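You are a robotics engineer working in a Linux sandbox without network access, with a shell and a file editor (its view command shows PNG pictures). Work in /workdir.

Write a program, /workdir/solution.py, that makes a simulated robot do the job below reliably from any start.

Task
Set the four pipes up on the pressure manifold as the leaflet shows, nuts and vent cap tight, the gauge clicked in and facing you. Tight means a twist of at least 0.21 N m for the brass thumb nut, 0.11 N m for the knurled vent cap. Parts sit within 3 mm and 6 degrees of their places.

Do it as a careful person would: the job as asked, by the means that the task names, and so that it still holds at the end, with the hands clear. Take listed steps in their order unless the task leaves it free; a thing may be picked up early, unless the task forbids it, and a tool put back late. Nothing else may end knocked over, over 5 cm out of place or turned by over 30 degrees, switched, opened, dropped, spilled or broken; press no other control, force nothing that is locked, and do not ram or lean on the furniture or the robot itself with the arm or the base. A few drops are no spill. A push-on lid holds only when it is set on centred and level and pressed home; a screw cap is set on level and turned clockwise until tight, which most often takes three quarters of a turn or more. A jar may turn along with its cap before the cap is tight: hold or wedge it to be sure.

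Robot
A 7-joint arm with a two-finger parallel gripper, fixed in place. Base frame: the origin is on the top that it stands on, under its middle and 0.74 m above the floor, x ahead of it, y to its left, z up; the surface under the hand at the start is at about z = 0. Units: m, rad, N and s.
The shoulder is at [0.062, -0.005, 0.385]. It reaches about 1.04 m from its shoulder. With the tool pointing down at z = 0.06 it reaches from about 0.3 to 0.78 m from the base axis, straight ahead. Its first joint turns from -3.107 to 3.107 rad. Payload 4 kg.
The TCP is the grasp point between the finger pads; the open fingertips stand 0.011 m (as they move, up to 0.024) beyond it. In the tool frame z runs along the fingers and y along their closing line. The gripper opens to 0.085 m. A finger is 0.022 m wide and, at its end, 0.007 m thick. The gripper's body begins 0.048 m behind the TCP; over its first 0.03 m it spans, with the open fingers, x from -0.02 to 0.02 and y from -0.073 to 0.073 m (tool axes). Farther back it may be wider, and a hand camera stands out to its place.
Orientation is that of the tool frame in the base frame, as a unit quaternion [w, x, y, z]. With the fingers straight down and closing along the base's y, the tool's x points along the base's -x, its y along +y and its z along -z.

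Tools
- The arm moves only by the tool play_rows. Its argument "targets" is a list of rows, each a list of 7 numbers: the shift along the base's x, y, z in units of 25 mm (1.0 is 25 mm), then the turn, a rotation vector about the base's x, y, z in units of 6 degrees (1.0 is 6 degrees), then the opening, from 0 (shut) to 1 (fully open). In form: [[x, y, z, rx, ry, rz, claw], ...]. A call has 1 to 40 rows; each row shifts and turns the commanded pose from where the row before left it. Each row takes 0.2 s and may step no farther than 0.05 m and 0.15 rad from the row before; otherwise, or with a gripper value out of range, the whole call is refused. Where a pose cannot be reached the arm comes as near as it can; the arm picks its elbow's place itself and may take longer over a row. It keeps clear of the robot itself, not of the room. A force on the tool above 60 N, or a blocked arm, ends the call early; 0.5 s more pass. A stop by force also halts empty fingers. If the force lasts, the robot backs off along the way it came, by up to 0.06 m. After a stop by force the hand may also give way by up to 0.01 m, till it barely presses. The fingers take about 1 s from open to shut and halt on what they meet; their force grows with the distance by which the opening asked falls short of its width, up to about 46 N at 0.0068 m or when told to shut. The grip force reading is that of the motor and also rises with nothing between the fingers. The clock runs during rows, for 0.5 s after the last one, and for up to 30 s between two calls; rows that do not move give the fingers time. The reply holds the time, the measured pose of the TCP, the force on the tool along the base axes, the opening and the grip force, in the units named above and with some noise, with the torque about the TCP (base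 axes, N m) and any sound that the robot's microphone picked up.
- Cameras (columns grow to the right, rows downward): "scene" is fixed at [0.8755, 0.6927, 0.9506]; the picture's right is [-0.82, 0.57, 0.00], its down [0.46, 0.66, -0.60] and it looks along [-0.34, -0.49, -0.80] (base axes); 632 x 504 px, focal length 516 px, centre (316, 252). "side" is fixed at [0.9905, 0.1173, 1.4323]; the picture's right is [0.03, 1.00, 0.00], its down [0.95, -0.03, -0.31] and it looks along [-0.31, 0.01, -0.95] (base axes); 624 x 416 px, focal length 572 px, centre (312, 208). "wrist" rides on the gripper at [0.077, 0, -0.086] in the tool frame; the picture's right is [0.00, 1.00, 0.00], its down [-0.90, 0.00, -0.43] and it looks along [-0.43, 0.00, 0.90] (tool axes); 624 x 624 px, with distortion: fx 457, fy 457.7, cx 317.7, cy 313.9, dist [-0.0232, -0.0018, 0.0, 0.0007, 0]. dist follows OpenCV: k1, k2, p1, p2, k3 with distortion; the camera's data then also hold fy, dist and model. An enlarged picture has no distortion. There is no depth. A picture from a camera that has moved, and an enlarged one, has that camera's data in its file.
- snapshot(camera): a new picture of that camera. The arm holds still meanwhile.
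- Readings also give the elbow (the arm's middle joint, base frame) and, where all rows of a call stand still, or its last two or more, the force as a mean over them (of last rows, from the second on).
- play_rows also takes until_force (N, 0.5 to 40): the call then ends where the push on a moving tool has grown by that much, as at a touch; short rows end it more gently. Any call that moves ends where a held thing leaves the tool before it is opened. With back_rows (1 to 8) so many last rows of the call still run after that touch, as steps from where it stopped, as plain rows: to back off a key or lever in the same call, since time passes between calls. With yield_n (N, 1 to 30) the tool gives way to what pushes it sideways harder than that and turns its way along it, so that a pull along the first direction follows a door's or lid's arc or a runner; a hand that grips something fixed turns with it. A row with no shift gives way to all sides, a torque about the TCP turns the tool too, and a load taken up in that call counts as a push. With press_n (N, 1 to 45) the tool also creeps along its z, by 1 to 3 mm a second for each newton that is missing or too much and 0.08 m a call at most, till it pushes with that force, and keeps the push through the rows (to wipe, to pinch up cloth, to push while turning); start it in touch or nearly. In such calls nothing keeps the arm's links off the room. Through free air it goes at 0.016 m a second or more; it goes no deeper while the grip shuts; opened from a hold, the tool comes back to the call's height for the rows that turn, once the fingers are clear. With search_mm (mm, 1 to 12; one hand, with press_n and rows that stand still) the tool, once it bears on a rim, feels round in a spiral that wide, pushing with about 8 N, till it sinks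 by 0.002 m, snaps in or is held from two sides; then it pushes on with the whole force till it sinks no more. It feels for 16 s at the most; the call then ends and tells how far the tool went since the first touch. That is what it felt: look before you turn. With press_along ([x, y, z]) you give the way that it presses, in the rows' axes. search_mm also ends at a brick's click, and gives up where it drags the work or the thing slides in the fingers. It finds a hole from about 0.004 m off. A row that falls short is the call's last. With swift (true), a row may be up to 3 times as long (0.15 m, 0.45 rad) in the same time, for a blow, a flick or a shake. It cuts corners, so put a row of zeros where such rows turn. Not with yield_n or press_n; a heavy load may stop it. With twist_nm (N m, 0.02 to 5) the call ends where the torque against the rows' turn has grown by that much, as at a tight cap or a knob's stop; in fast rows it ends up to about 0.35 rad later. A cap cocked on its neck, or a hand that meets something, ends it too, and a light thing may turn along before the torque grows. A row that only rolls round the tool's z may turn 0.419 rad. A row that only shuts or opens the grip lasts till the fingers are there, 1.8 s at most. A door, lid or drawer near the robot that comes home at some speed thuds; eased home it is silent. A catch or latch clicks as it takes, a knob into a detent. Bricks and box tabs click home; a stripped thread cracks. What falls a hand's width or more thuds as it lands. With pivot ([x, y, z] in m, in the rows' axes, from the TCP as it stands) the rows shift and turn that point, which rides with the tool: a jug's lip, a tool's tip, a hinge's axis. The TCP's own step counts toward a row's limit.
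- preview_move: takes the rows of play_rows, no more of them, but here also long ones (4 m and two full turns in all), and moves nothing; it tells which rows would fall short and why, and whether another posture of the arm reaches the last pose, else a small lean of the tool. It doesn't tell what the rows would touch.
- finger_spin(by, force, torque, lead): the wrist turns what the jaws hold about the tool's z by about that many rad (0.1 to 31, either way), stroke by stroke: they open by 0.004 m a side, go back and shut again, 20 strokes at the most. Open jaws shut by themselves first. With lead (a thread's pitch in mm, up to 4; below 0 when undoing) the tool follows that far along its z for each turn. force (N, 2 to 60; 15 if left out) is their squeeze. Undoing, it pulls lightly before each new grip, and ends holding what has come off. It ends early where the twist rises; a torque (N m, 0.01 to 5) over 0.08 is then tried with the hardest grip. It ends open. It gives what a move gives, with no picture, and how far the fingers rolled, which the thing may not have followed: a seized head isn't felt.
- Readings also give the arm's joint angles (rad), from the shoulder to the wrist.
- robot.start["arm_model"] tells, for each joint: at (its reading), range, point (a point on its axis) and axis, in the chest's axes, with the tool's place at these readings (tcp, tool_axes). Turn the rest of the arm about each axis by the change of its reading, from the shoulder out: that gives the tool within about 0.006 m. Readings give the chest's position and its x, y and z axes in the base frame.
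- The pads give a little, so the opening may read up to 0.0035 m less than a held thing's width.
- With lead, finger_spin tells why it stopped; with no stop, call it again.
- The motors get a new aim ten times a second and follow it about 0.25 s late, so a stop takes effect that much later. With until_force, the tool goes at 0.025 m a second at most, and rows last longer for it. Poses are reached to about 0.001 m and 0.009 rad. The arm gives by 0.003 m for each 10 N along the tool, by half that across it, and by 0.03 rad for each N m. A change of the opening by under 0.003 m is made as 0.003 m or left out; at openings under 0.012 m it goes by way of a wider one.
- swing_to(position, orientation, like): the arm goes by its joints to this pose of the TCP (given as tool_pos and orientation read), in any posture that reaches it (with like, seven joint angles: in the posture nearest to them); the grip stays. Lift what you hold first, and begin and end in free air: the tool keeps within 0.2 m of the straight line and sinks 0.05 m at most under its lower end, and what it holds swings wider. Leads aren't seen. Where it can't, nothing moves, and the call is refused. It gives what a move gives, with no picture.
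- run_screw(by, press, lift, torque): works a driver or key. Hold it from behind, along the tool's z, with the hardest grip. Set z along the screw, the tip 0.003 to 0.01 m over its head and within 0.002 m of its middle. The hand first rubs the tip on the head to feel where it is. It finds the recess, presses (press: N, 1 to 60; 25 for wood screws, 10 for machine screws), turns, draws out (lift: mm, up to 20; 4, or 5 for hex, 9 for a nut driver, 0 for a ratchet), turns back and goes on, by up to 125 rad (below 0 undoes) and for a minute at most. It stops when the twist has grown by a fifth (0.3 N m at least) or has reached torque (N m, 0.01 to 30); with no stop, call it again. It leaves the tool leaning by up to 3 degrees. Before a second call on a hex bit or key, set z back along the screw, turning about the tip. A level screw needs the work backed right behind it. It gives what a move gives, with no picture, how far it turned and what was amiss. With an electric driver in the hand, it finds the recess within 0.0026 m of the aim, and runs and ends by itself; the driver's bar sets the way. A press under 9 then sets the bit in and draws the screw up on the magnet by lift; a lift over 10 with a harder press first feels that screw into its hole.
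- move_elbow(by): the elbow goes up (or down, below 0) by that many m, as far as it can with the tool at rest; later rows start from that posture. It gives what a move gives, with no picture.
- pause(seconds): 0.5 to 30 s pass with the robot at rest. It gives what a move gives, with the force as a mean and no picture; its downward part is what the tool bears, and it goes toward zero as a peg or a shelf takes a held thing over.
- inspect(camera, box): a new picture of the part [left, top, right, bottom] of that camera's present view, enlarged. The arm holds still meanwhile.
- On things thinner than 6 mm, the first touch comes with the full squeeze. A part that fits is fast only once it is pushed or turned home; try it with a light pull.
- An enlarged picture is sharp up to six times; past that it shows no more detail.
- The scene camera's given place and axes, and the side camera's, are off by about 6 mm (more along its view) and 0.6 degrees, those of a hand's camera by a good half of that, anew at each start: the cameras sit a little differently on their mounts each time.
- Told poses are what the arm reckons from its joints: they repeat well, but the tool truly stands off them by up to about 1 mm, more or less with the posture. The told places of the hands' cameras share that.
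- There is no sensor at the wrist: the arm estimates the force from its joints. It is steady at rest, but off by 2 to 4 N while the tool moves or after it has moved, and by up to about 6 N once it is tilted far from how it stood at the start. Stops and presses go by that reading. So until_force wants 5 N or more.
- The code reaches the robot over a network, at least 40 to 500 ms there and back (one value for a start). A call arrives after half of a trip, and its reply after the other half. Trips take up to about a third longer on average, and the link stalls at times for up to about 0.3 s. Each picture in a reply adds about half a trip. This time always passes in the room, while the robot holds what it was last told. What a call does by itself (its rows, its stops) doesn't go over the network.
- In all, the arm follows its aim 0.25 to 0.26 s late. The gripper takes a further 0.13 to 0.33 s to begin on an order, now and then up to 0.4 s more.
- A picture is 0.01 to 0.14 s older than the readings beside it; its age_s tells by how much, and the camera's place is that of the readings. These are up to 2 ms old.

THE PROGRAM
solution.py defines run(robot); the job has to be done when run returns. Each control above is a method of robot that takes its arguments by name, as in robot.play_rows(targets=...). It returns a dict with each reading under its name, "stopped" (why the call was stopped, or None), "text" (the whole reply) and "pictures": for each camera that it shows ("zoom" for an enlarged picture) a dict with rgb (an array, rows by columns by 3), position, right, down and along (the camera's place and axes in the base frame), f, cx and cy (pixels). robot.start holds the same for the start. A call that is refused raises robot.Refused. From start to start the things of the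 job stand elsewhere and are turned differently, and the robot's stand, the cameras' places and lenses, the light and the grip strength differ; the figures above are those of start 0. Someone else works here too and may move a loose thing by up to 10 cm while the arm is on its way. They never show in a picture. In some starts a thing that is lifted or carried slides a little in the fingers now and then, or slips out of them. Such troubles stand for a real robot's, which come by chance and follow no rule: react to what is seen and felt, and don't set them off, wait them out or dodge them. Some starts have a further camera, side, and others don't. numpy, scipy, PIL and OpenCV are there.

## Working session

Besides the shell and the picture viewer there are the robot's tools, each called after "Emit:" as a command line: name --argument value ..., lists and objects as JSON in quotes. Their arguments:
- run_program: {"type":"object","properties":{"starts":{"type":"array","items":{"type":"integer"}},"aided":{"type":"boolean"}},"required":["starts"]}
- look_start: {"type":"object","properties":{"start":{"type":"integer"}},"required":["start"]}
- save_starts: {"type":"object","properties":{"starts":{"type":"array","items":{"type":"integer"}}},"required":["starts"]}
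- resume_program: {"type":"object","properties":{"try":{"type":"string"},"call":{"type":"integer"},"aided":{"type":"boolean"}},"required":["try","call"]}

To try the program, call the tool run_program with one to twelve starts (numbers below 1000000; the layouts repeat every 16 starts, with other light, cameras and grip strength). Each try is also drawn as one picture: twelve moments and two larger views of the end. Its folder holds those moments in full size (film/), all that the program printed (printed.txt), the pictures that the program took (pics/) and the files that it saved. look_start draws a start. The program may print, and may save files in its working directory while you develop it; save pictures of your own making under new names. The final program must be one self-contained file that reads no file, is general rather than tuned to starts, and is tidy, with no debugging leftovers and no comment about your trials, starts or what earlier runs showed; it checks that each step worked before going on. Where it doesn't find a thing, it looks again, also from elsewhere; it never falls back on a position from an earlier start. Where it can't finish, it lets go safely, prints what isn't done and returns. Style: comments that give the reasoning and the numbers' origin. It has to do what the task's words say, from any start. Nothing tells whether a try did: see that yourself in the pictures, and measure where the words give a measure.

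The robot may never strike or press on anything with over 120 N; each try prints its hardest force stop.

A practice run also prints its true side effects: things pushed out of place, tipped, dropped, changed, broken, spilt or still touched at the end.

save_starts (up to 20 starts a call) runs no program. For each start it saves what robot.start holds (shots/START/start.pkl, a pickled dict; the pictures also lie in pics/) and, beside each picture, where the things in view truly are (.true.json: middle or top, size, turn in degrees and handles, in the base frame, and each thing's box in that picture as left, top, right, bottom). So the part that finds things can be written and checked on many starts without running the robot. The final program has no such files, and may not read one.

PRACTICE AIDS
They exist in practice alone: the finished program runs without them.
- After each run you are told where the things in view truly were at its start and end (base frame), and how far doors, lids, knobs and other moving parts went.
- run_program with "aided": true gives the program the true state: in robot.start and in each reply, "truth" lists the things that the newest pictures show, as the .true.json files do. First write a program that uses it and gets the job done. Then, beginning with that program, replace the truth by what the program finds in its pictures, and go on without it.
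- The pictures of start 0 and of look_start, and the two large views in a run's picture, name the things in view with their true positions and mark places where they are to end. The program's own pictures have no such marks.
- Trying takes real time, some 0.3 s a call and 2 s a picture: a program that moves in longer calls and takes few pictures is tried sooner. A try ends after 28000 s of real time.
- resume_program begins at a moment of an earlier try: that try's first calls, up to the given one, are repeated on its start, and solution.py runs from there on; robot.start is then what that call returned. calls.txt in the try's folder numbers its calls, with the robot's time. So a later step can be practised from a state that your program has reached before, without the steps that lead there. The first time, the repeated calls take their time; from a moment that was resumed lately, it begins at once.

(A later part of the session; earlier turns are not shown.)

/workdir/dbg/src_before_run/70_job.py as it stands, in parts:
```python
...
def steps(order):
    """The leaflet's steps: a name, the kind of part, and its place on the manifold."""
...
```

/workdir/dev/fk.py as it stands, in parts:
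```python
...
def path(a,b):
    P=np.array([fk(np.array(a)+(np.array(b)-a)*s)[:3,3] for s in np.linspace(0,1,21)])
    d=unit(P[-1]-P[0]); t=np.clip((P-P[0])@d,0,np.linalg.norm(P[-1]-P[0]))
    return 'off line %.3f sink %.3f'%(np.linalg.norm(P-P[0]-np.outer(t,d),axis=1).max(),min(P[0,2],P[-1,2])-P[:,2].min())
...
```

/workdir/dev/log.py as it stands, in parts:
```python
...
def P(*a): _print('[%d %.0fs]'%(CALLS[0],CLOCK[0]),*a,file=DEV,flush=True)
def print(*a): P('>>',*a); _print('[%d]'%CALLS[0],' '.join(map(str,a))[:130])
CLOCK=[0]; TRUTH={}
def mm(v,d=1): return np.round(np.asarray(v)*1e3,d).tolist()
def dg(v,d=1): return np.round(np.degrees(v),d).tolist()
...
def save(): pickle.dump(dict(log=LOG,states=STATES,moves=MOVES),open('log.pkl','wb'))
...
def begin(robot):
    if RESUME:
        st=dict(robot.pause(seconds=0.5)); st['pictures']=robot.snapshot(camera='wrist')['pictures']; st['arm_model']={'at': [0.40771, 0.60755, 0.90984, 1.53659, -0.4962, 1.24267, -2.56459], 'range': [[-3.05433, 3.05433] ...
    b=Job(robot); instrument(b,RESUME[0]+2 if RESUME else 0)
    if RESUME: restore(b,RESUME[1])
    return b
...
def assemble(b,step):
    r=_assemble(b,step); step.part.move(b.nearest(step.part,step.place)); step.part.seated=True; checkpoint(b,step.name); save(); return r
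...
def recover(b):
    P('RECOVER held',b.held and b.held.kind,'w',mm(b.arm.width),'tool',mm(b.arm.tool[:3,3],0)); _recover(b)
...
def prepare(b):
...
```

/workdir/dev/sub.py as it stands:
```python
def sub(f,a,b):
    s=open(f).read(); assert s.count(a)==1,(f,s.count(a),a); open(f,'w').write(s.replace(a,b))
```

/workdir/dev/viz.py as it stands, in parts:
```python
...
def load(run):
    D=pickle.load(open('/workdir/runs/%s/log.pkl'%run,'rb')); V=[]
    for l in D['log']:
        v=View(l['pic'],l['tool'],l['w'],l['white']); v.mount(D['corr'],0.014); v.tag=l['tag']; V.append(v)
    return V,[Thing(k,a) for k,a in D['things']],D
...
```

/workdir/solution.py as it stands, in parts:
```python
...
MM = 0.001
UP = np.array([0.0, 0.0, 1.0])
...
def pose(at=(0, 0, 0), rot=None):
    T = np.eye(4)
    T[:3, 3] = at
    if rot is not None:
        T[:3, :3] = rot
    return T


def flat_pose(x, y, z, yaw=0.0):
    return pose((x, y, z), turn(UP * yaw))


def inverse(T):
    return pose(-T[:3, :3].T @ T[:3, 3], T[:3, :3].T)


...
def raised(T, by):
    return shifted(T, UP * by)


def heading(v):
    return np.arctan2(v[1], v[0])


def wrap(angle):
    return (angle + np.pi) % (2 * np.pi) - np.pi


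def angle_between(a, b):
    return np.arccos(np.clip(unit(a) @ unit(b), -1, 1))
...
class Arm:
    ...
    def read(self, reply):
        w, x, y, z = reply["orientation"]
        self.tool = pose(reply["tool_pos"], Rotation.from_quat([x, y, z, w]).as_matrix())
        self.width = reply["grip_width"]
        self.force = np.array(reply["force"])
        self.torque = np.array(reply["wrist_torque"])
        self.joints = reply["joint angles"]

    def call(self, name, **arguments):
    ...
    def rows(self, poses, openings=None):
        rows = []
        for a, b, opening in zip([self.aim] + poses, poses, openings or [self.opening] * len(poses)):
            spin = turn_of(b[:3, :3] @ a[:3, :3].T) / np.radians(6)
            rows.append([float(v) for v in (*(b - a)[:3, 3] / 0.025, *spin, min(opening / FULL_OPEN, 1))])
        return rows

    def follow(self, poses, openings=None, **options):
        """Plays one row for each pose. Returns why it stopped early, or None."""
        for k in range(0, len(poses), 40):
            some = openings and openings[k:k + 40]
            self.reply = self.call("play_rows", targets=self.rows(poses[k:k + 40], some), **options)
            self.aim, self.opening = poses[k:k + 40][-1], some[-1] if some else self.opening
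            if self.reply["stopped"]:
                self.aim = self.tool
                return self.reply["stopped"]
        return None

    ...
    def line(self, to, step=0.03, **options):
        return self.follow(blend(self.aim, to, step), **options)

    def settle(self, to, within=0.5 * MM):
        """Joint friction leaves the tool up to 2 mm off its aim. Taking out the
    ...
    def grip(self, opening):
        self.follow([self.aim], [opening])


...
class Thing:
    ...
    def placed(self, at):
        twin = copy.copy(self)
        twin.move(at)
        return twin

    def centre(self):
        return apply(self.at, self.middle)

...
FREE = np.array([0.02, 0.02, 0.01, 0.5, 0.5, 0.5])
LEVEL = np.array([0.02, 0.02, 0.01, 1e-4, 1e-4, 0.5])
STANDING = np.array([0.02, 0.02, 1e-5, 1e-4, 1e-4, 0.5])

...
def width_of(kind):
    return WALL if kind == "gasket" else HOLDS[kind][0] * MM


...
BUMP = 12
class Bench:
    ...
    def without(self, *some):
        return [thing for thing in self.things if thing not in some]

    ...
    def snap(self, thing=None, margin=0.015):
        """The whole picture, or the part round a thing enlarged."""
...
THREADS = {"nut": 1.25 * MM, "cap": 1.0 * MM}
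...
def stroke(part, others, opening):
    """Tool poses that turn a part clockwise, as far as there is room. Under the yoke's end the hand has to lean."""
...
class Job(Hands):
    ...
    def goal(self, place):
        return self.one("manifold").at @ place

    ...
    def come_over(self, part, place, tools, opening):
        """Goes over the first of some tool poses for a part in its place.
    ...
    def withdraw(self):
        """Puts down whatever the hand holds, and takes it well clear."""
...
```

```bash
cd /workdir && python - <<'E'
import json,glob,numpy as np
for s in range(16):
    seen={}
    for f in glob.glob(f'shots/{s}/pics/*.true.json'):
        for t in json.load(open(f))['things']: seen[t['name']]=t
    m=seen['pressure manifold']; c=np.array(m['centre']); 
    print(s,c[:2],'az',round(np.degrees(np.arctan2(c[1],c[0]))),'yaw',m['yaw'], [k for k in m if k not in('name','centre','size','yaw','tilt','foot_top_z','box')])
print(sorted(seen))
E
head -c 1500 runs/053_start81/dev.txt; grep -i -n "manifold" runs/053_start8[1-9]/dev.txt | grep -i "yaw\|found\|survey" | head -20
```

```text
0 [0.507 0.24 ] az 25 yaw 90.0 []
1 [0.511 0.041] az 5 yaw 88.0 []
2 [0.523 0.17 ] az 18 yaw 135.0 []
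3 [0.53  0.113] az 12 yaw 137.0 []
4 [0.525 0.227] az 23 yaw 87.0 []
5 [0.518 0.199] az 21 yaw 131.0 []
6 [0.484 0.042] az 5 yaw 131.0 []
7 [0.49 0.05] az 6 yaw 90.0 []
8 [0.505 0.278] az 29 yaw 88.0 []
9 [ 0.511 -0.025] az -3 yaw 96.0 []
10 [0.504 0.065] az 7 yaw 94.0 []
11 [0.49 0.15] az 17 yaw 90.0 []
12 [0.504 0.266] az 28 yaw 91.0 []
13 [0.506 0.133] az 15 yaw 92.0 []
14 [ 0.543 -0.219] az -22 yaw -139.0 []
15 [0.508 0.245] az 26 yaw 89.0 []
['black test pipe', 'blue test pipe', 'brass stopper', 'brass thumb nut', 'clamp yoke', 'flat gasket', 'green test pipe', 'pressure manifold', 'yellow test pipe']
[119 160s] found 21 True manifold z 0.6
[119 160s] == survey (real 340 cpu 46 rss 335)
[128 171s] examined gasket [603.3, -184.5, 22.0] tilt 0.2 
[140 200s]   pushed, opening 52.0
[150 210s]   track gasket tray [0.7, -0.7] -0.17 sup 0.71
[150 210s] examined gasket [608.7, -214.2, 17.1] tilt 24.6 
[150 210s]   plan gasket lean 5 gap 7.0 > lean 30 goal
[162 226s]   in hand gasket w 5.2 moved [-0.4, 0.4, -0.5] [-0.1, 0.4, -0.0] sup 0.76
[167 237s]   in hand gasket w 5.2 moved [-0.3, 0.2, -0.4] [-0.1, 0.1, -0.0] sup 0.76
[168 237s]   track manifold [0.6, -0.3] 0.02 sup 0.73
[177 247s]   hanging [0.3, 3.8] tilt 6.2 
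[181 256s]   track manifold [0.1, 0.3] -0.01 sup 0.78
[184 261s]   STOP row 11: force F [1.6, 0.5, 0.1]
[186 263s]   hanging [0.1, 0.4] tilt 0.1 
[186 263s] == gasket on port 1 (real 488 cpu 51 rss 335)
[194 271s] examined gasket [534.3, -185.2, 22.0] tilt 0.2 
[206 302s]   pushed, opening 52.0
[216 313s] examined gasket [563.7, -181.6, 16.8] tilt 23.8 
[216 313s]   plan gasket lean 8 gap 7.0 > lean 30 goal
[226 328s]   in hand gasket w 6.0 moved [-1.0, 0.1, -1.4] [-0.1, -0.1, -0.1] sup 0.74
[231 339s]   in hand gasket w 6.0 moved [0.7, 0.7, -0.1] [-0.1, 0.1, -0.1] sup 0.74
[232 339s]   track manifold [0.1, -0.5] -0.03 sup 0.76
[237 344s]   hanging [0.4, 13.5] tilt 7.9 
[242 355s]   track manifold [-0.8, 0.3] 0.05 sup 0.76
[248 363s]   STOP row 8: force F [1.0, 1.4, -0.2]
[250 365s]   hanging [0.4, 11.8] tilt 12.1 
[254 372s]   track manifold [0.5, 0.4] 0.02 sup 0.70
[runs/053_start81/dev.txt:1:[119 160s] found 21 True manifold z 0.6
runs/053_start82/dev.txt:1:[121 180s] found 21 True manifold z 1.1
runs/053_start83/dev.txt:1:[117 147s] found 21 True manifold z 0.4
runs/053_start84/dev.txt:1:[115 181s] found 21 True manifold z 1.0
runs/053_start85/dev.txt:1:[117 164s] found 21 True manifold z 0.7
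runs/053_start86/dev.txt:1:[120 168s] found 21 True manifold z 0.3
runs/053_start87/dev.txt:1:[117 149s] found 21 True manifold z 0.6
runs/053_start88/dev.txt:1:[113 148s] found 21 True manifold z 0.3
runs/053_start89/dev.txt:1:[122 193s] found 21 True manifold z 1.3
```

View /workdir/runs/053_start81/film.png

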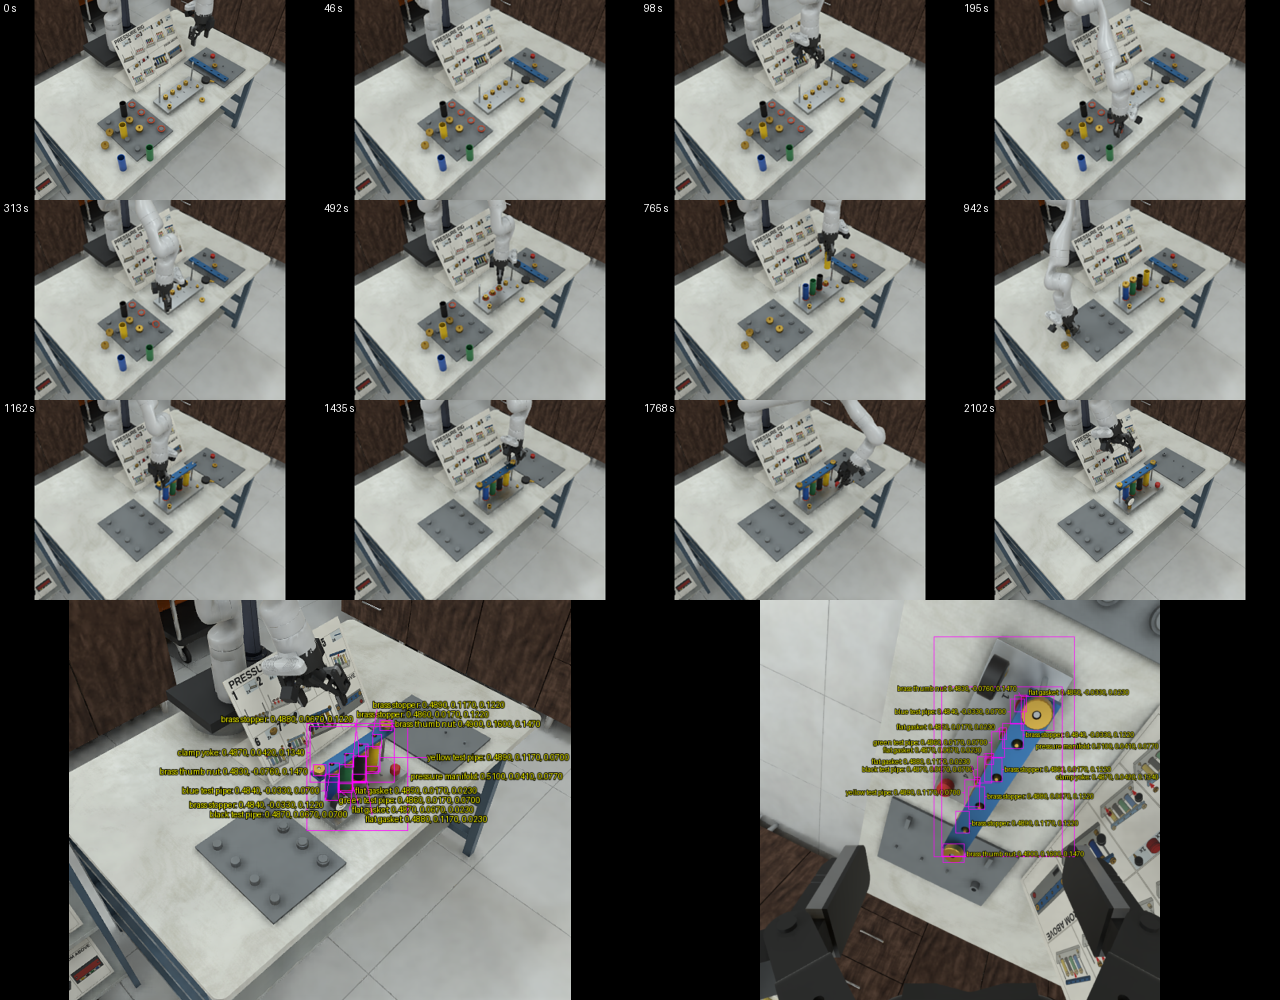

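```bash
cd /workdir && cat build.py; cat dev/t_gauge.py; cat dev/t_all.py; sed -n 1,200p dev/log.py; grep "==" runs/053_start81/dev.txt | tail -6
```

```text
import sys,glob,pickle
import numpy as np
# build.py [dev tail [RUN CALL]]: src/*.py -> lib.py and solution.py (+ dev/log.py + tail; with RUN CALL the logged state is embedded)
parts=[open(f).read().rstrip()+'\n' for f in sorted(glob.glob('/workdir/src/*.py'))]
text='\n\n'.join(parts)
open('/workdir/lib.py','w').write(text)
def plain(x):
    if isinstance(x,np.ndarray): return x.tolist()
    if isinstance(x,dict): return {k:plain(v) for k,v in x.items()}
    if isinstance(x,(list,tuple)): return [plain(v) for v in x]
    return x.item() if isinstance(x,np.generic) else x
if len(sys.argv)>1:
    text+='\n\n'+open('/workdir/dev/log.py').read()
    if len(sys.argv)>2:
        D=pickle.load(open('/workdir/runs/%s/log.pkl'%sys.argv[2],'rb')); st={**{l['call']:l['state'] for l in D['log']},**D['states']}[int(sys.argv[3])]
        text+='\nRESUME=(%s,%r)\n'%(sys.argv[3],plain(st))
    else: text+='\nRESUME=None\n'
    text+='\n\n'+open(sys.argv[1]).read()
open('/workdir/solution.py','w').write(text)
def run(robot):
    b=begin(robot); arm=b.arm
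    try:
        prepare(b)
        for s in b.steps[:-1]:
            s.part=Thing(s.kind,b.goal(s.place)); s.part.seated=True; s.fastened=True
        g=b.steps[-1]
        f=arm.follow
        def follow(p,o=None,**k):
            t=arm.tool; r=f(p,o,**k)
            if 'press_n' in k: P('press',k,Z(b,t),arm.reply['text'][:0])
            return r
        arm.follow=follow
        Job.review=lambda b:None
        b.work(); print('DONE')
        b.arm.heard=''; arm.call0=arm.call
        try: b.click(g)
        except Trouble as e: P(e)
        b.confirm(g.part,g.place)
    except Trouble as e: print('GIVING UP',e)
    finally: save()
def run(robot):
    b=begin(robot)
    try:
        prepare(b); b.work(); verdict(b); print('DONE')
    except Trouble as e: print('GIVING UP',e)
    finally: save()
    b.withdraw()
# ---- dev logging ----
import pickle,time
LOG=[]; MOVES=[]; CALLS=[0]
import resource; T0=time.time()
DEV=open('dev.txt','w'); _print=print
def P(*a): _print('[%d %.0fs]'%(CALLS[0],CLOCK[0]),*a,file=DEV,flush=True)
def print(*a): P('>>',*a); _print('[%d]'%CALLS[0],' '.join(map(str,a))[:130])
CLOCK=[0]; TRUTH={}
def mm(v,d=1): return np.round(np.asarray(v)*1e3,d).tolist()
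def dg(v,d=1): return np.round(np.degrees(v),d).tolist()
def instrument(b,first=0):
    CALLS[0]=first
    call=b.arm.call
    def call2(name,**k):
        r=call(name,**k); CALLS[0]+=1; CLOCK[0]=r.get('clock',CLOCK[0])
        MOVES.append((CALLS[0],name,b.arm.tool,b.arm.width,b.arm.force,b.arm.torque,b.arm.joints,{x:y for x,y in k.items() if x!='targets'},len(k.get('targets',[]))))
        if r.get('truth'): TRUTH['now']=r['truth']; watch(b,r['truth'])
        if r.get('stopped') and not (QUIET[0] and 'torque grew' in r['stopped']): P('  STOP',r['stopped'].replace('stopped in ','').replace('the force on the tool changed by as much as was asked','force').replace('the torque grew by the amount asked','twist').split(';')[0][:90],'F',np.round(b.arm.force,1).tolist())
        snd=r.get('sound') or r.get('sounds') or r.get('heard')
        if snd: P('  SOUND',[(k,v) for k,v in r.items() if v is snd]); b.arm.heard+='' if r.get('heard') else str(snd)
        return r
    b.arm.call=call2
    snap=b.snap
    def snap2(*a,**k):
        v=snap(*a,**k); LOG.append(dict(call=CALLS[0],tool=v.tool,w=v.width,white=v.white,q=b.arm.joints,corr=b.correction,state=state(b))); return v
    b.snap=snap2
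def state(b): return dict(things=[(t.kind,t.at,t.seated) for t in b.things],held=b.held and (b.held.kind,b.held.at),corr=b.correction,table=b.table is not None and cv2.convexHull(np.float32(b.table))[:,0],white=b.whole.white,opening=b.arm.opening,aim=b.arm.aim)
STATES={}
def checkpoint(b,name):
    STATES[CALLS[0]]=state(b); P('==',name,'(real %.0f cpu %.0f rss %d)'%(time.time()-T0,time.process_time(),resource.getrusage(0).ru_maxrss/1024))
def restore(b,st):
    b.things=[]
    for k,a,s in st['things']: t=Thing(k,np.array(a)); t.seated=s; b.things.append(t)
    b.held=st['held'] and Thing(st['held'][0],np.array(st['held'][1])); b.correction=np.array(st['corr']); b.table=np.array(st['table']); b.whole.white=np.float32(st['white']); b.arm.opening=st['opening']; b.arm.aim=np.array(st['aim'])
def save(): pickle.dump(dict(log=LOG,states=STATES,moves=MOVES),open('log.pkl','wb'))
def err(t):
    tt=[x for x in TRUTH.get('now') or [] if t.kind.split()[0] in x['name']]
    if not tt: return ''
    x=min(tt,key=lambda x:np.linalg.norm(x['centre']-t.centre())); return 'err %s tilt %s'%(mm(t.centre()-x['centre']),x.get('tilt'))
def wrap_method(cls,name,after):
    f=getattr(cls,name)
    def g(self,*a,**k):
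        r=f(self,*a,**k); after(self,r,*a); return r
    setattr(cls,name,g)
_fit=fit; LASTFIT=[None]
def fit(*a,**k):
    r=_fit(*a,**k); LASTFIT[0]=r; return r
wrap_method(Bench,'examine',lambda b,r,t,*a:P('examined',t.kind,mm(t.centre()),'tilt',dg(tilt_of(t.at)),err(t)))
wrap_method(Bench,'find_near',lambda b,r,t:P('FIND NEAR',r,t.kind,mm(t.centre()),'tilt',dg(tilt_of(t.at)),err(t)))
wrap_method(Bench,'seek',lambda b,t,*a:P('SOUGHT',t.kind,mm(t.centre()),'tilt',dg(tilt_of(t.at)),err(t)))
wrap_method(Job,'review',lambda b,r:P('reviewed; undone',[s.name for s in b.undone() if s.part]))
_measure=Bench.measure
def measure(b,t,*a):
    r=_measure(b,t,*a)
    if not r: P('  NOT THERE',t.kind,mm(t.centre()),err(t))
    return r
Bench.measure=measure
WATCH={}
def watch(b,r):
    # reports loose things whose true place jumps while they are not in the hand
    for x in r:
        k=x['name']; c=np.array(x['centre']); old=WATCH.setdefault(k,[])
        if not any(np.linalg.norm(c-o)<0.006 for o in old):
            if SURVEYED[0] and np.linalg.norm(c-b.arm.tool[:3,3])>0.06 and not (b.held and b.held.kind.split()[0] in k): P('  TRUTH new place',k,mm(c,0),'tilt',x.get('tilt'))
            old.append(c)
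SURVEYED=[False]
_lih=Hands.look_in_hand
def lih(self):
    a=self.held.placed(self.held.at); _lih(self); h=self.held
    P('  in hand',h.kind,'w',mm(self.arm.width),'moved',mm(h.centre()-a.centre()),dg(turn_of(h.at[:3,:3]@a.at[:3,:3].T)),'sup %.2f'%h.support)
Hands.look_in_hand=lih
_track=Bench.track
def track(self,t,v,*k):
    a=t.at; r=_track(self,t,v,*k)
    if t.kind=='manifold' or np.abs(t.at-a).max()>0.002: P('  track',t.kind,mm((t.at-a)[:2,3]),dg(wrap(heading(t.at[:3,0])-heading(a[:3,0])),2),'sup %.2f'%r)
    return r
Bench.track=track
_plan=plan
def plan(t,*a):
    r=_plan(t,*a)
    P('  plan',t.kind,r and 'lean %.0f gap %.1f > lean %.0f %s'%(180-dg(tilt_of(r[0].tool)),(r[0].opening-width_of(t.kind))*500,180-dg(tilt_of(r[1].tool)),'goal' if r[2] else 'station %s tilt %.0f'%(mm(r[1].at[:3,3],0),dg(tilt_of(r[1].at))))); return r
def begin(robot):
    if RESUME:
        st=dict(robot.pause(seconds=0.5)); st['pictures']=robot.snapshot(camera='wrist')['pictures']; st['arm_model']={'at': [0.40771, 0.60755, 0.90984, 1.53659, -0.4962, 1.24267, -2.56459], 'range': [[-3.05433, 3.05433], [-2.19911, 2.19911], [-3.05433, 3.05433], [0.03491, 2.53073], [-3.05433, 3.05433], [-2.04204, 2.04204], [-3.05433, 3.05433]], 'point': [[0.06, 0.0, -0.1283], [0.0621, -0.0049, 0.0], [0.1749, 0.0368, 0.1728], [0.2874, 0.0897, 0.3426], [0.455, -0.0128, 0.2726], [0.5391, -0.0674, 0.2385], [0.5392, -0.0672, 0.0711]], 'axis': [[0.0, 0.0, 1.0], [-0.3965, 0.918, 0.0], [-0.524, -0.2263, -0.8211], [0.3516, 0.8206, -0.4506], [-0.7932, 0.5168, 0.3221], [0.5459, 0.8378, 0.0002], [-0.0002, -0.0001, 1.0]], 'slides': [False, False, False, False, False, False, False], 'tcp': [0.5392, -0.0672, -0.071], 'tool_axes': [[-1.0, 0.0005, -0.0002], [0.0005, 1.0, 0.0001], [0.0002, 0.0001, -1.0]]}; robot.start=st
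    b=Job(robot); instrument(b,RESUME[0]+2 if RESUME else 0)
    if RESUME: restore(b,RESUME[1])
    return b
def _wrung(b,t,part,*a):
    m=[m for m in MOVES if 'twist_nm' in m[7]][-1]
    if t is not None or VERBOSE[0]: P('   stroke',t and round(t,2),'T',np.round(m[5],2).tolist(),'F',np.round(m[4],1).tolist(),'w',mm(m[3]),'z',mm(m[2][2,3]))
wrap_method(Job,'wring',_wrung)
def _sighted(b,s,part,place):
    if part.kind in THREADS: P('  sight',part.kind,s and (mm(b.offset(s,place)[:2]),'sup %.2f'%s.support,err(s)))
wrap_method(Job,'sight',_sighted)
wrap_method(Job,'hanging',lambda b,r,g,place:P('  hanging',mm(b.offset(g,place)[:2]),'tilt',dg(b.offset(g,place)[2]),err(g)))
wrap_method(Bench,'unwind',lambda b,r:P('  UNWOUND',np.round(b.arm.joints,2).tolist()))
wrap_method(Hands,'push',lambda b,r,g,p:P('  pushed, opening',mm(p.opening)))
VERBOSE=[False]; QUIET=[False]
_confirm=Job.confirm
def confirm(b,part,place):
    try: _confirm(b,part,place)
    finally:
        s=LASTFIT[0]; a,o,t=b.offset(s,place); P('  confirm',part.kind,'aside',mm(a),'over',mm(o),'turned',dg(t),'sup %.2f'%s.support,err(s))
Job.confirm=confirm
ORDER=list(PIPES)
_assemble=Job.assemble
def assemble(b,step):
    r=_assemble(b,step); step.part.move(b.nearest(step.part,step.place)); step.part.seated=True; checkpoint(b,step.name); save(); return r
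Job.assemble=assemble
_recover=Job.recover
def recover(b):
    P('RECOVER held',b.held and b.held.kind,'w',mm(b.arm.width),'tool',mm(b.arm.tool[:3,3],0)); _recover(b)
Job.recover=recover
def prepare(b):
    if not RESUME:
        b.prepare(); P('found',len(b.things),[s.kind for s in b.steps[4:8]]==ORDER,'manifold z',mm(b.one('manifold').at[2,3]))
        for t in b.things:
            if 'tray' in t.kind or t.kind=='manifold':
                o=[c for k,v in WATCH.items() if t.kind.split()[-1] in k for c in v]
                if o: P('  ',t.kind,'off',mm(min(np.linalg.norm((c-t.centre())[:2]) for c in o)),'sup %.2f'%getattr(t,'support',0))
        checkpoint(b,'survey')
    else:
        b.steps=leaflet_steps(ORDER)
        for s in b.steps:
            for t in b.all(s.kind):
                if t.seated and b.offset(t,s.place)[0]<0.01: s.part=t; s.fastened=True
    SURVEYED[0]=True
def verdict(b):
    T=TRUTH.get('now') or []; m=[x for x in T if 'manifold' in x['name']]
    if not m: return
    M=b.one('manifold').at.copy(); M[:2,3]=m[0]['centre'][:2]; M[2,3]=0; out=[]
    for s in b.steps:
        g=apply(M@s.place,Thing(s.kind,np.eye(4)).middle); tt=[x for x in T if s.kind.split()[0] in x['name'] and np.linalg.norm(x['centre']-g)<0.02]
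        if tt: d=tt[0]['centre']-g; out.append('%s %.1f/%.1f/%s'%(s.kind[:3],1e3*np.hypot(*d[:2]),1e3*d[2],tt[0].get('tilt')))
    P('TRUE aside/over/tilt',' '.join(out))
def phantoms(b):
    for name,kind,place in steps(ORDER)[:15]:
        t=Thing(kind,b.goal(place)); t.seated=True; b.things.append(t)
def Z(b,tool): return 'dz %.1f dxy %s F %s T %s w %.1f'%((b.arm.tool[2,3]-tool[2,3])*1e3,mm((b.arm.tool-tool)[:2,3]),np.round(b.arm.force,1).tolist(),np.round(b.arm.torque,2).tolist(),b.arm.width*1e3)
[670 1035s] == stopper on port 4 (real 1559 cpu 85 rss 335)
[701 1077s] == yoke (real 1608 cpu 86 rss 335)
[792 1276s] == left nut (real 2159 cpu 90 rss 335)
[972 1676s] == right nut, and both nuts tight (real 3553 cpu 98 rss 335)
[1083 1909s] == vent cap (real 4295 cpu 102 rss 335)
[1197 2091s] == gauge (real 4512 cpu 118 rss 335)
```

```bash
cd /workdir && python - <<'E'
import sys; sys.path.insert(0,'dev')
from sub import sub
import glob
def where(s):
    return [f for f in glob.glob('src/*.py') if s in open(f).read()][0]
a='LEVEL = np.array([0.02, 0.02, 0.01, 1e-4, 1e-4, 0.5])\n'; sub(where(a),a,'')
a='def wrap(angle):\n    return (angle + np.pi) % (2 * np.pi) - np.pi\n\n\n'; sub(where(a),a,'')
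a='        self.torque = np.array(reply["wrist_torque"])\n'; sub(where(a),a,'')
a='''            self.reply = self.call("play_rows", targets=self.rows(poses[k:k + 40], some), **options)
            self.aim, self.opening = poses[k:k + 40][-1], some[-1] if some else self.opening
            if self.reply["stopped"]:
                self.aim = self.tool
                return self.reply["stopped"]
'''
sub(where(a),a,'''            stopped = self.call("play_rows", targets=self.rows(poses[k:k + 40], some), **options)["stopped"]
            self.aim, self.opening = poses[k:k + 40][-1], some[-1] if some else self.opening
            if stopped:
                self.aim = self.tool
                return stopped
''')
s=open('dev/log.py').read()
s=s.replace("def mm(v,d=1)","def wrap(a): return (a+np.pi)%(2*np.pi)-np.pi\ndef mm(v,d=1)",1)
s=s.replace("    CALLS[0]=first\n","    CALLS[0]=first; b.arm.torque=np.zeros(3)\n",1)
s=s.replace("CLOCK[0]=r.get('clock',CLOCK[0])\n","CLOCK[0]=r.get('clock',CLOCK[0]); b.arm.torque=np.array(r.get('wrist_torque',b.arm.torque))\n",1)
open('dev/log.py','w').write(s)
E
grep -n "self\.force\|arm\.force" src/*.py
cat > dev/t_tight.py <<'E'
def run(robot):
    b=begin(robot); arm=b.arm
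    try:
        prepare(b)
        for step in [s for s in b.steps if s.kind in THREADS]:
            part,place=step.part,step.place
            opening=width_of(part.kind)+9*MM
            tools=stroke(part.placed(b.goal(place)),b.without(part),opening)
            tools=b.come_over(part,place,tools,opening)
            arm.line(raised(tools[0],0.022)); arm.line(tools[0],0.004,until_force=BUMP); arm.settle(tools[0],0.8*MM)
            axis=pose(part.at[:3,3])
            def at(deg): return axis@flat_pose(0,0,0,-np.radians(deg))@inverse(axis)@tools[0]
            def tyaw():
                tt=[x for x in TRUTH.get('now') or [] if 'nut' in x['name'] and np.linalg.norm(x['centre']-part.centre())<0.02]
                return tt and (tt[0]['yaw'],tt[0]['centre'][2])
            def show(tag):
                T=[]
                for _ in range(2): arm.call('pause',seconds=0.5); T.append(arm.torque[2]+np.cross(arm.tool[:3,3]-part.at[:3,3],arm.force)[2])
                P(step.name[:9],tag,'hand %.1f'%dg(wrap(heading(tools[0][:3,1])-heading(arm.tool[:3,1]))),'T %.2f'%np.mean(T),'true',tyaw())
            for d in (3,6): arm.line(at(d)); show('free')
            arm.line(at(-3)); arm.line(at(0)); show('open'); arm.grip(0); show('shut')
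            for d in (1.5,3,4.5,6,8,10,13,16,20):
                arm.line(at(d)); show('aim %.1f'%d)
            arm.grip(opening); show('opened'); b.snap(part); P('   true',tyaw())
            arm.line(raised(arm.aim,0.04),0.008)
        g=b.steps[-1]; g.place=g.place@flat_pose(0,0,0,np.pi)
        for _ in range(4):
            try: b.assemble(g); P('REVERSED gauge fastened',g.fastened); break
            except Trouble as e:
                print('reversed:',e); g.setbacks+=1; b.recover()
                if 'click' in str(e): break
    except Trouble as e: print('GIVING UP',e)
    finally: save()
    b.withdraw()
E
python build.py dev/t_tight.py 053_start81 1083 && python -c "import ast;ast.parse(open('solution.py').read())"
```

```text
src/20_arm.py:125:        self.force = np.array(reply["force"])
```

```bash
cd /workdir && python - <<'E'
import sys; sys.path.insert(0,'dev')
from sub import sub
sub('src/20_arm.py','        self.force = np.array(reply["force"])\n','')
s=open('dev/log.py').read()
s=s.replace("b.arm.torque=np.zeros(3)\n","b.arm.torque=b.arm.force=np.zeros(3)\n",1)
s=s.replace("b.arm.torque=np.array(r.get('wrist_torque',b.arm.torque))\n","b.arm.torque=np.array(r.get('wrist_torque',b.arm.torque)); b.arm.force=np.array(r.get('force',b.arm.force))\n",1)
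open('dev/log.py','w').write(s)
E
grep -n "arm.force=" dev/log.py | cut -c1-200; python build.py dev/t_tight.py 053_start81 1083
```

```text
13:    CALLS[0]=first; b.arm.torque=b.arm.force=np.zeros(3)
16:        r=call(name,**k); CALLS[0]+=1; CLOCK[0]=r.get('clock',CLOCK[0]); b.arm.torque=np.array(r.get('wrist_torque',b.arm.torque)); b.arm.force=np.array(r.get('force',b.arm.force))
```

Emit:
resume_program --try "053_start81" --call 1083 --aided true

```text
start 81: the program ran to its end; ended at 2206 s after 232 calls; force stops 0; side effects: none; picture: runs/054_start81/film.png
truly, at the start (base frame, m): pressure manifold middle [0.511, 0.041, 0.077], turned 88.0 degrees; flat gasket middle [0.605, -0.185, 0.022], turned 90.0 degrees; blue test pipe middle [0.625, -0.437, 0.045], turned 78.0 degrees; brass stopper middle [0.453, -0.371, 0.028], turned 86.0 degrees; flat gasket middle [0.535, -0.185, 0.022], turned 90.0 degrees; green test pipe middle [0.672, -0.322, 0.045], turned 95.0 degrees; brass stopper middle [0.535, -0.26, 0.028], turned 90.0 degrees; flat gasket middle [0.465, -0.185, 0.022], turned 90.0 degrees; black test pipe middle [0.411, -0.249, 0.053], turned -177.0 degrees; brass stopper middle [0.465, -0.26, 0.028], turned 90.0 degrees; flat gasket middle [0.395, -0.185, 0.022], turned 90.0 degrees; yellow test pipe middle [0.507, -0.33, 0.053], turned 113.0 degrees; brass stopper middle [0.489, -0.427, 0.02], turned 70.0 degrees; clamp yoke middle [0.5, 0.295, 0.025], turned 180.0 degrees; brass thumb nut middle [0.619, 0.1, 0.008], turned -43.0 degrees; brass thumb nut middle [0.506, 0.352, 0.016], turned -33.0 degrees
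truly, at the end (base frame, m): pressure manifold middle [0.51, 0.041, 0.077], turned 88.0 degrees; flat gasket middle [0.485, -0.033, 0.023], turned 68.0 degrees; blue test pipe middle [0.484, -0.033, 0.07], turned 38.0 degrees; brass stopper middle [0.487, 0.067, 0.122], turned -113.0 degrees; flat gasket middle [0.485, 0.017, 0.023], turned -25.0 degrees; green test pipe middle [0.486, 0.017, 0.07], turned 47.0 degrees; brass stopper middle [0.484, -0.033, 0.122], turned 61.0 degrees; flat gasket middle [0.487, 0.067, 0.023], turned -82.0 degrees; black test pipe middle [0.487, 0.067, 0.07], turned -63.0 degrees; brass stopper middle [0.486, 0.017, 0.122], turned -156.0 degrees; flat gasket middle [0.488, 0.117, 0.023], turned 169.0 degrees; yellow test pipe middle [0.489, 0.117, 0.07], turned -157.0 degrees; brass stopper middle [0.489, 0.117, 0.122], turned -172.0 degrees; clamp yoke middle [0.487, 0.042, 0.134], turned -92.0 degrees; brass thumb nut middle [0.483, -0.076, 0.147], turned -145.0 degrees; brass thumb nut middle [0.49, 0.16, 0.147], turned -68.0 degrees
```

```bash
cd /workdir; cat runs/054_start81/dev.txt | cut -c1-170
```

```text
[1086 0s]   TRUTH new place pressure manifold [510.0, 41.0, 77.0] tilt 0
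[1086 0s]   TRUTH new place flat gasket [485.0, -33.0, 23.0] tilt 0
[1086 0s]   TRUTH new place blue test pipe [484.0, -33.0, 70.0] tilt 0
[1086 0s]   TRUTH new place brass stopper [488.0, 67.0, 122.0] tilt 0
[1086 0s]   TRUTH new place flat gasket [485.0, 17.0, 23.0] tilt 0
[1086 0s]   TRUTH new place green test pipe [486.0, 17.0, 70.0] tilt 0
[1086 0s]   TRUTH new place brass stopper [484.0, -33.0, 122.0] tilt 0
[1086 0s]   TRUTH new place flat gasket [487.0, 67.0, 23.0] tilt 0
[1086 0s]   TRUTH new place black test pipe [487.0, 67.0, 70.0] tilt 0
[1086 0s]   TRUTH new place brass stopper [486.0, 17.0, 122.0] tilt 0
[1086 0s]   TRUTH new place flat gasket [488.0, 117.0, 23.0] tilt 0
[1086 0s]   TRUTH new place yellow test pipe [489.0, 117.0, 70.0] tilt 0
[1086 0s]   TRUTH new place brass stopper [489.0, 117.0, 122.0] tilt 0
[1086 0s]   TRUTH new place clamp yoke [487.0, 42.0, 134.0] tilt 0
[1086 0s]   TRUTH new place brass thumb nut [483.0, -76.0, 147.0] tilt 0
[1086 0s]   TRUTH new place brass thumb nut [490.0, 160.0, 147.0] tilt 0
[1089 1916s]   track manifold [-0.3, 1.1] -0.16 sup 0.62
[1095 1923s] left nut free hand 2.9 T 0.10 true (-145.0, 0.147)
[1098 1926s] left nut free hand 6.2 T 0.13 true (-145.0, 0.147)
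[1102 1930s] left nut open hand 0.1 T 0.05 true (-145.0, 0.147)
[1105 1934s] left nut shut hand 0.4 T -0.05 true (-145.0, 0.147)
[1108 1937s] left nut aim 1.5 hand 1.7 T 0.12 true (-145.0, 0.147)
[1111 1940s] left nut aim 3.0 hand 3.4 T -0.04 true (-145.0, 0.147)
[1114 1944s] left nut aim 4.5 hand 4.8 T -0.16 true (-145.0, 0.147)
[1117 1946s] left nut aim 6.0 hand 6.3 T -0.05 true (-145.0, 0.147)
[1120 1950s] left nut aim 8.0 hand 7.9 T 0.12 true (-145.0, 0.147)
[1123 1953s] left nut aim 10.0 hand 9.6 T 0.28 true (-145.0, 0.147)
[1126 1956s] left nut aim 13.0 hand 12.3 T 0.35 true (-145.0, 0.147)
[1129 1959s] left nut aim 16.0 hand 15.4 T 0.30 true (-145.0, 0.147)
[1132 1962s] left nut aim 20.0 hand 19.8 T 0.29 true (-145.0, 0.147)
[1135 1966s] left nut opened hand 20.3 T 0.09 true (-145.0, 0.147)
[1136 1966s]    true (-145.0, 0.147)
[1141 1972s]   track manifold [0.3, -0.7] 0.01 sup 0.47
[1146 1978s] right nut free hand 3.1 T 0.11 true (-63.0, 0.147)
[1149 1981s] right nut free hand 6.2 T 0.08 true (-63.0, 0.147)
[1153 1985s] right nut open hand -0.1 T -0.02 true (-63.0, 0.147)
[1156 1989s] right nut shut hand -0.2 T 0.12 true (-63.0, 0.147)
[1159 1992s] right nut aim 1.5 hand 1.5 T 0.18 true (-64.0, 0.147)
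[1162 1995s] right nut aim 3.0 hand 2.7 T 0.30 true (-65.0, 0.147)
[1165 1998s] right nut aim 4.5 hand 4.6 T 0.17 true (-66.0, 0.147)
[1168 2001s] right nut aim 6.0 hand 5.8 T 0.20 true (-67.0, 0.147)
[1171 2004s] right nut aim 8.0 hand 7.9 T 0.20 true (-68.0, 0.147)
[1174 2008s] right nut aim 10.0 hand 10.1 T 0.09 true (-68.0, 0.147)
[1177 2010s] right nut aim 13.0 hand 13.0 T 0.13 true (-68.0, 0.147)
[1180 2014s] right nut aim 16.0 hand 16.3 T -0.00 true (-68.0, 0.147)
[1183 2017s] right nut aim 20.0 hand 20.6 T -0.13 true (-68.0, 0.147)
[1186 2020s] right nut opened hand 20.6 T 0.01 true (-68.0, 0.147)
[1187 2020s]    true (-68.0, 0.147)
[1192 2031s]   track manifold [-0.1, -0.5] 0.06 sup 0.55
[1197 2037s] vent cap free hand 3.3 T 0.11 true []
[1200 2040s] vent cap free hand 6.3 T 0.03 true []
[1204 2044s] vent cap open hand 0.2 T -0.01 true []
[1207 2048s] vent cap shut hand 0.2 T -0.05 true []
[1210 2051s] vent cap aim 1.5 hand 1.6 T 0.06 true []
[1213 2054s] vent cap aim 3.0 hand 3.1 T 0.29 true []
[1216 2057s] vent cap aim 4.5 hand 4.2 T 0.28 true []
[1219 2060s] vent cap aim 6.0 hand 6.3 T -0.12 true []
[1222 2063s] vent cap aim 8.0 hand 7.9 T 0.04 true []
[1225 2066s] vent cap aim 10.0 hand 9.9 T 0.25 true []
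[1228 2070s] vent cap aim 13.0 hand 12.6 T 0.45 true []
[1231 2072s] vent cap aim 16.0 hand 15.2 T 0.86 true []
[1234 2076s] vent cap aim 20.0 hand 19.5 T 0.31 true []
[1237 2079s] vent cap opened hand 20.1 T -0.13 true []
[1238 2079s]    true []
[1249 2091s] examined gauge [548.2, 235.3, 10.2] tilt 89.9 
[1249 2091s]   plan gauge lean 0 gap 7.0 > lean 0 station [450.0, -229.0, 18.0] tilt 90
[1262 2116s]   in hand gauge w 47.2 moved [-0.3, -0.1, 0.3] [0.1, 0.4, 3.3] sup 0.65
[1266 2126s]   in hand gauge w 47.2 moved [0.4, -0.4, -0.1] [-0.0, -0.1, 0.1] sup 0.66
[1279 2141s] examined gauge [432.5, -259.4, 18.3] tilt 90.2 
[1279 2141s]   plan gauge lean 60 gap 7.0 > lean 30 goal
[1289 2164s]   in hand gauge w 48.0 moved [-0.6, -1.0, 0.0] [-0.1, 0.3, -0.2] sup 0.79
[1294 2174s]   in hand gauge w 48.0 moved [0.4, 0.7, 0.0] [0.1, -1.9, 0.2] sup 0.71
[1295 2174s]   track manifold [0.0, 1.6] -0.11 sup 0.56
[1301 2183s]   STOP row 10: force F [-0.9, -0.3, 2.5]
[1309 2194s]   track manifold [-0.2, 0.1] 0.02 sup 0.64
[1311 2198s]   STOP row 14: force F [-0.3, -0.3, 0.3]
[1312 2202s]   SOUND [('heard', 'snap')]
[1314 2204s]   confirm gauge aside 0.3 over 0.1 turned 0.5 sup 0.73 
[1314 2204s] == gauge (real 4608 cpu 16 rss 191)
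[1314 2204s] REVERSED gauge fastened True
```

View /workdir/runs/054_start81/film.png

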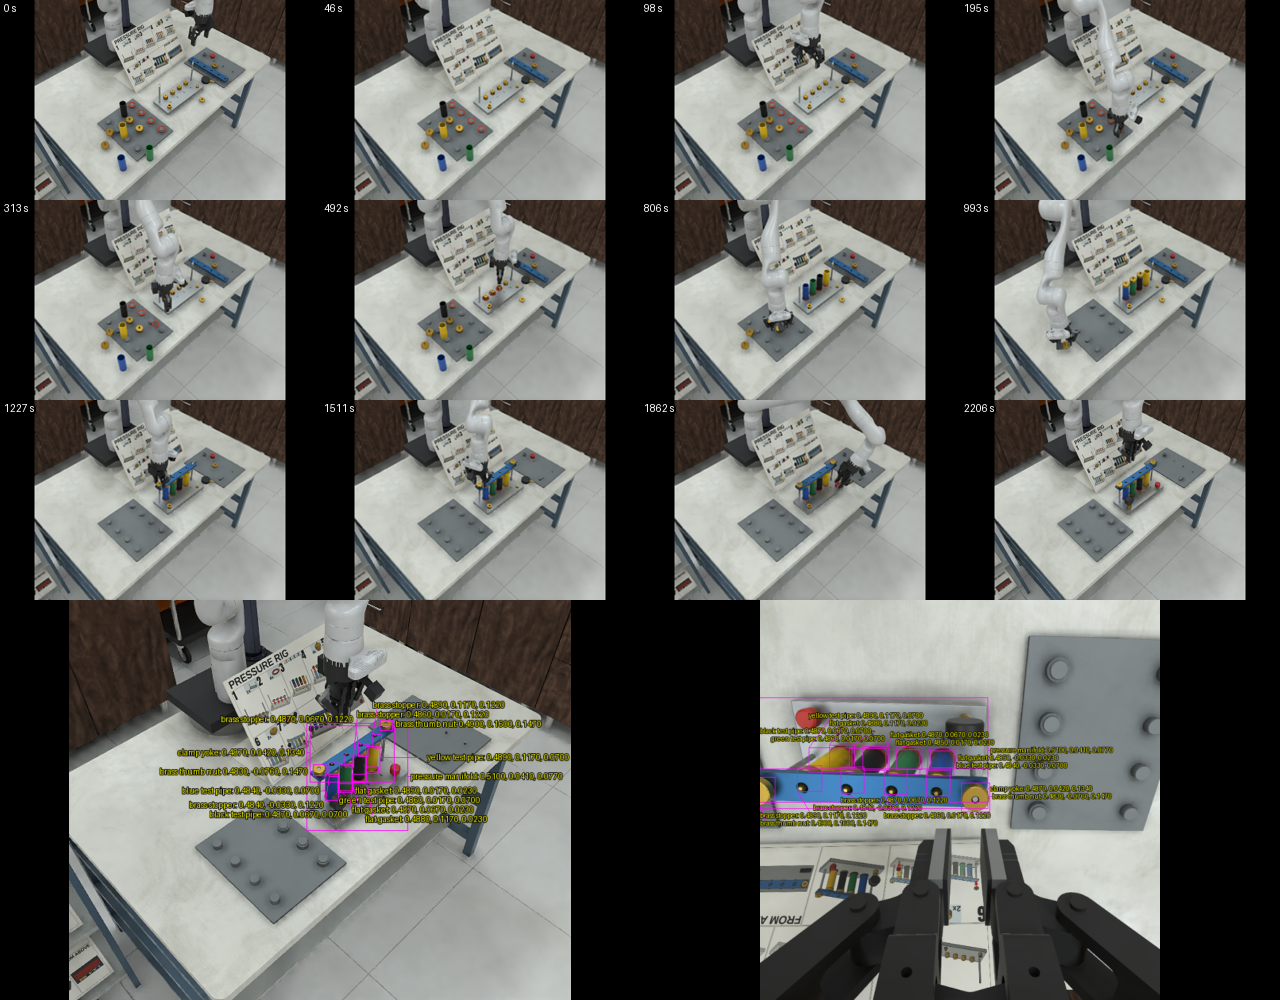

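```bash
cd /workdir && ls runs | grep -E "^035"; for d in runs/035*; do wc $d/printed.txt; cut -c1-140 $d/printed.txt | head -90; done
```

```text
035_start0
  34  347 2088 runs/035_start0/printed.txt
[125 161s] examined nut [533.9, 411.8, 7.4] tilt 1.1 err [-0.1, -0.2, -0.6] tilt 0
[125 161s]   plan nut lean 1 gap 7.0 > lean 0 goal
[135 178s]   in hand nut w 29.3 moved [-0.1, 0.1, -0.1] [-0.0, -0.3, -0.0] sup 0.80
[139 185s]   in hand nut w 29.3 moved [0.1, 0.2, -0.6] [0.0, -0.3, 0.0] sup 0.80
[140 185s]   track manifold [0.4, 0.1] -0.01 sup 0.75
[148 196s] == nut on (real 62 cpu 3 rss 168)
[152 202s]   track manifold [0.2, 0.2] 0.02 sup 0.60
[153 202s] height ([0.4, 6.9], [-0.4, -0.2])
[203 366s] free 29.875784753611278 ['1.25*', '3.49', '3.49', '3.49', '3.50', '3.50', '3.48', '3.49', '3.49', '0.70']
[223 415s] level 0.1 total 35.02 ['0.36*', '2.02', '0.55*', '2.03*', '0.19*']
[239 446s] level 0.15 total 37.46 ['2.03', '0.35*', '0.03*', '0.03*']
[247 456s] level 0.2 total 37.50 ['0.03*', '0.02*']
[255 466s] level 0.25 total 37.59 ['0.03*', '0.05*']
[265 478s] level 0.3 total 37.83 ['0.11*', '0.12*']
[274 489s] level 0.35 total 38.09 ['0.13*', '0.13*']
[282 500s] level 0.45 total 38.39 ['0.16*', '0.14*']
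[286 503s]   track manifold [-0.0, 0.4] 0.0 sup 0.59
[287 503s] height ([0.3, -0.2], [-0.2, -0.1])
[299 520s] examined cap [540.0, 599.0, 17.7] tilt 0.1 
[299 520s]   plan cap lean 15 gap 7.0 > lean 15 goal
[310 536s]   in hand cap w 27.6 moved [0.0, 0.0, 0.0] [0.0, 0.0, 0.0] sup 0.30
[315 547s]   in hand cap w 27.6 moved [0.9, 0.3, -0.2] [0.0, 0.0, 0.0] sup 0.72
[316 547s]   track manifold [-0.2, -0.9] -0.0 sup 0.74
[324 559s] == cap on (real 559 cpu 6 rss 174)
[328 569s]   track manifold [-0.5, -0.5] -0.0 sup 0.52
[329 569s] height ([0.9, 2.2], [0.9, -0.4])
[353 616s] free 6.9876478914906714 ['1.40', '1.40', '1.39', '1.40', '1.39']
[375 670s] level 0.07 total 12.65 ['0.97*', '0.57*', '1.40', '1.39', '1.33*']
[396 720s] level 0.1 total 17.86 ['1.40', '1.40', '1.40', '0.29*', '0.73*']
[408 740s] level 0.14 total 18.90 ['0.98*', '0.01*', '0.04*']
[417 751s] level 0.18 total 18.99 ['0.06*', '0.03*']
[425 761s] level 0.25 total 19.14 ['0.06*', '0.09*']
[431 771s]   track manifold [0.3, -0.0] -0.01 sup 0.50
[432 771s] height ([1.5, -0.9], [1.4, -0.8])
```

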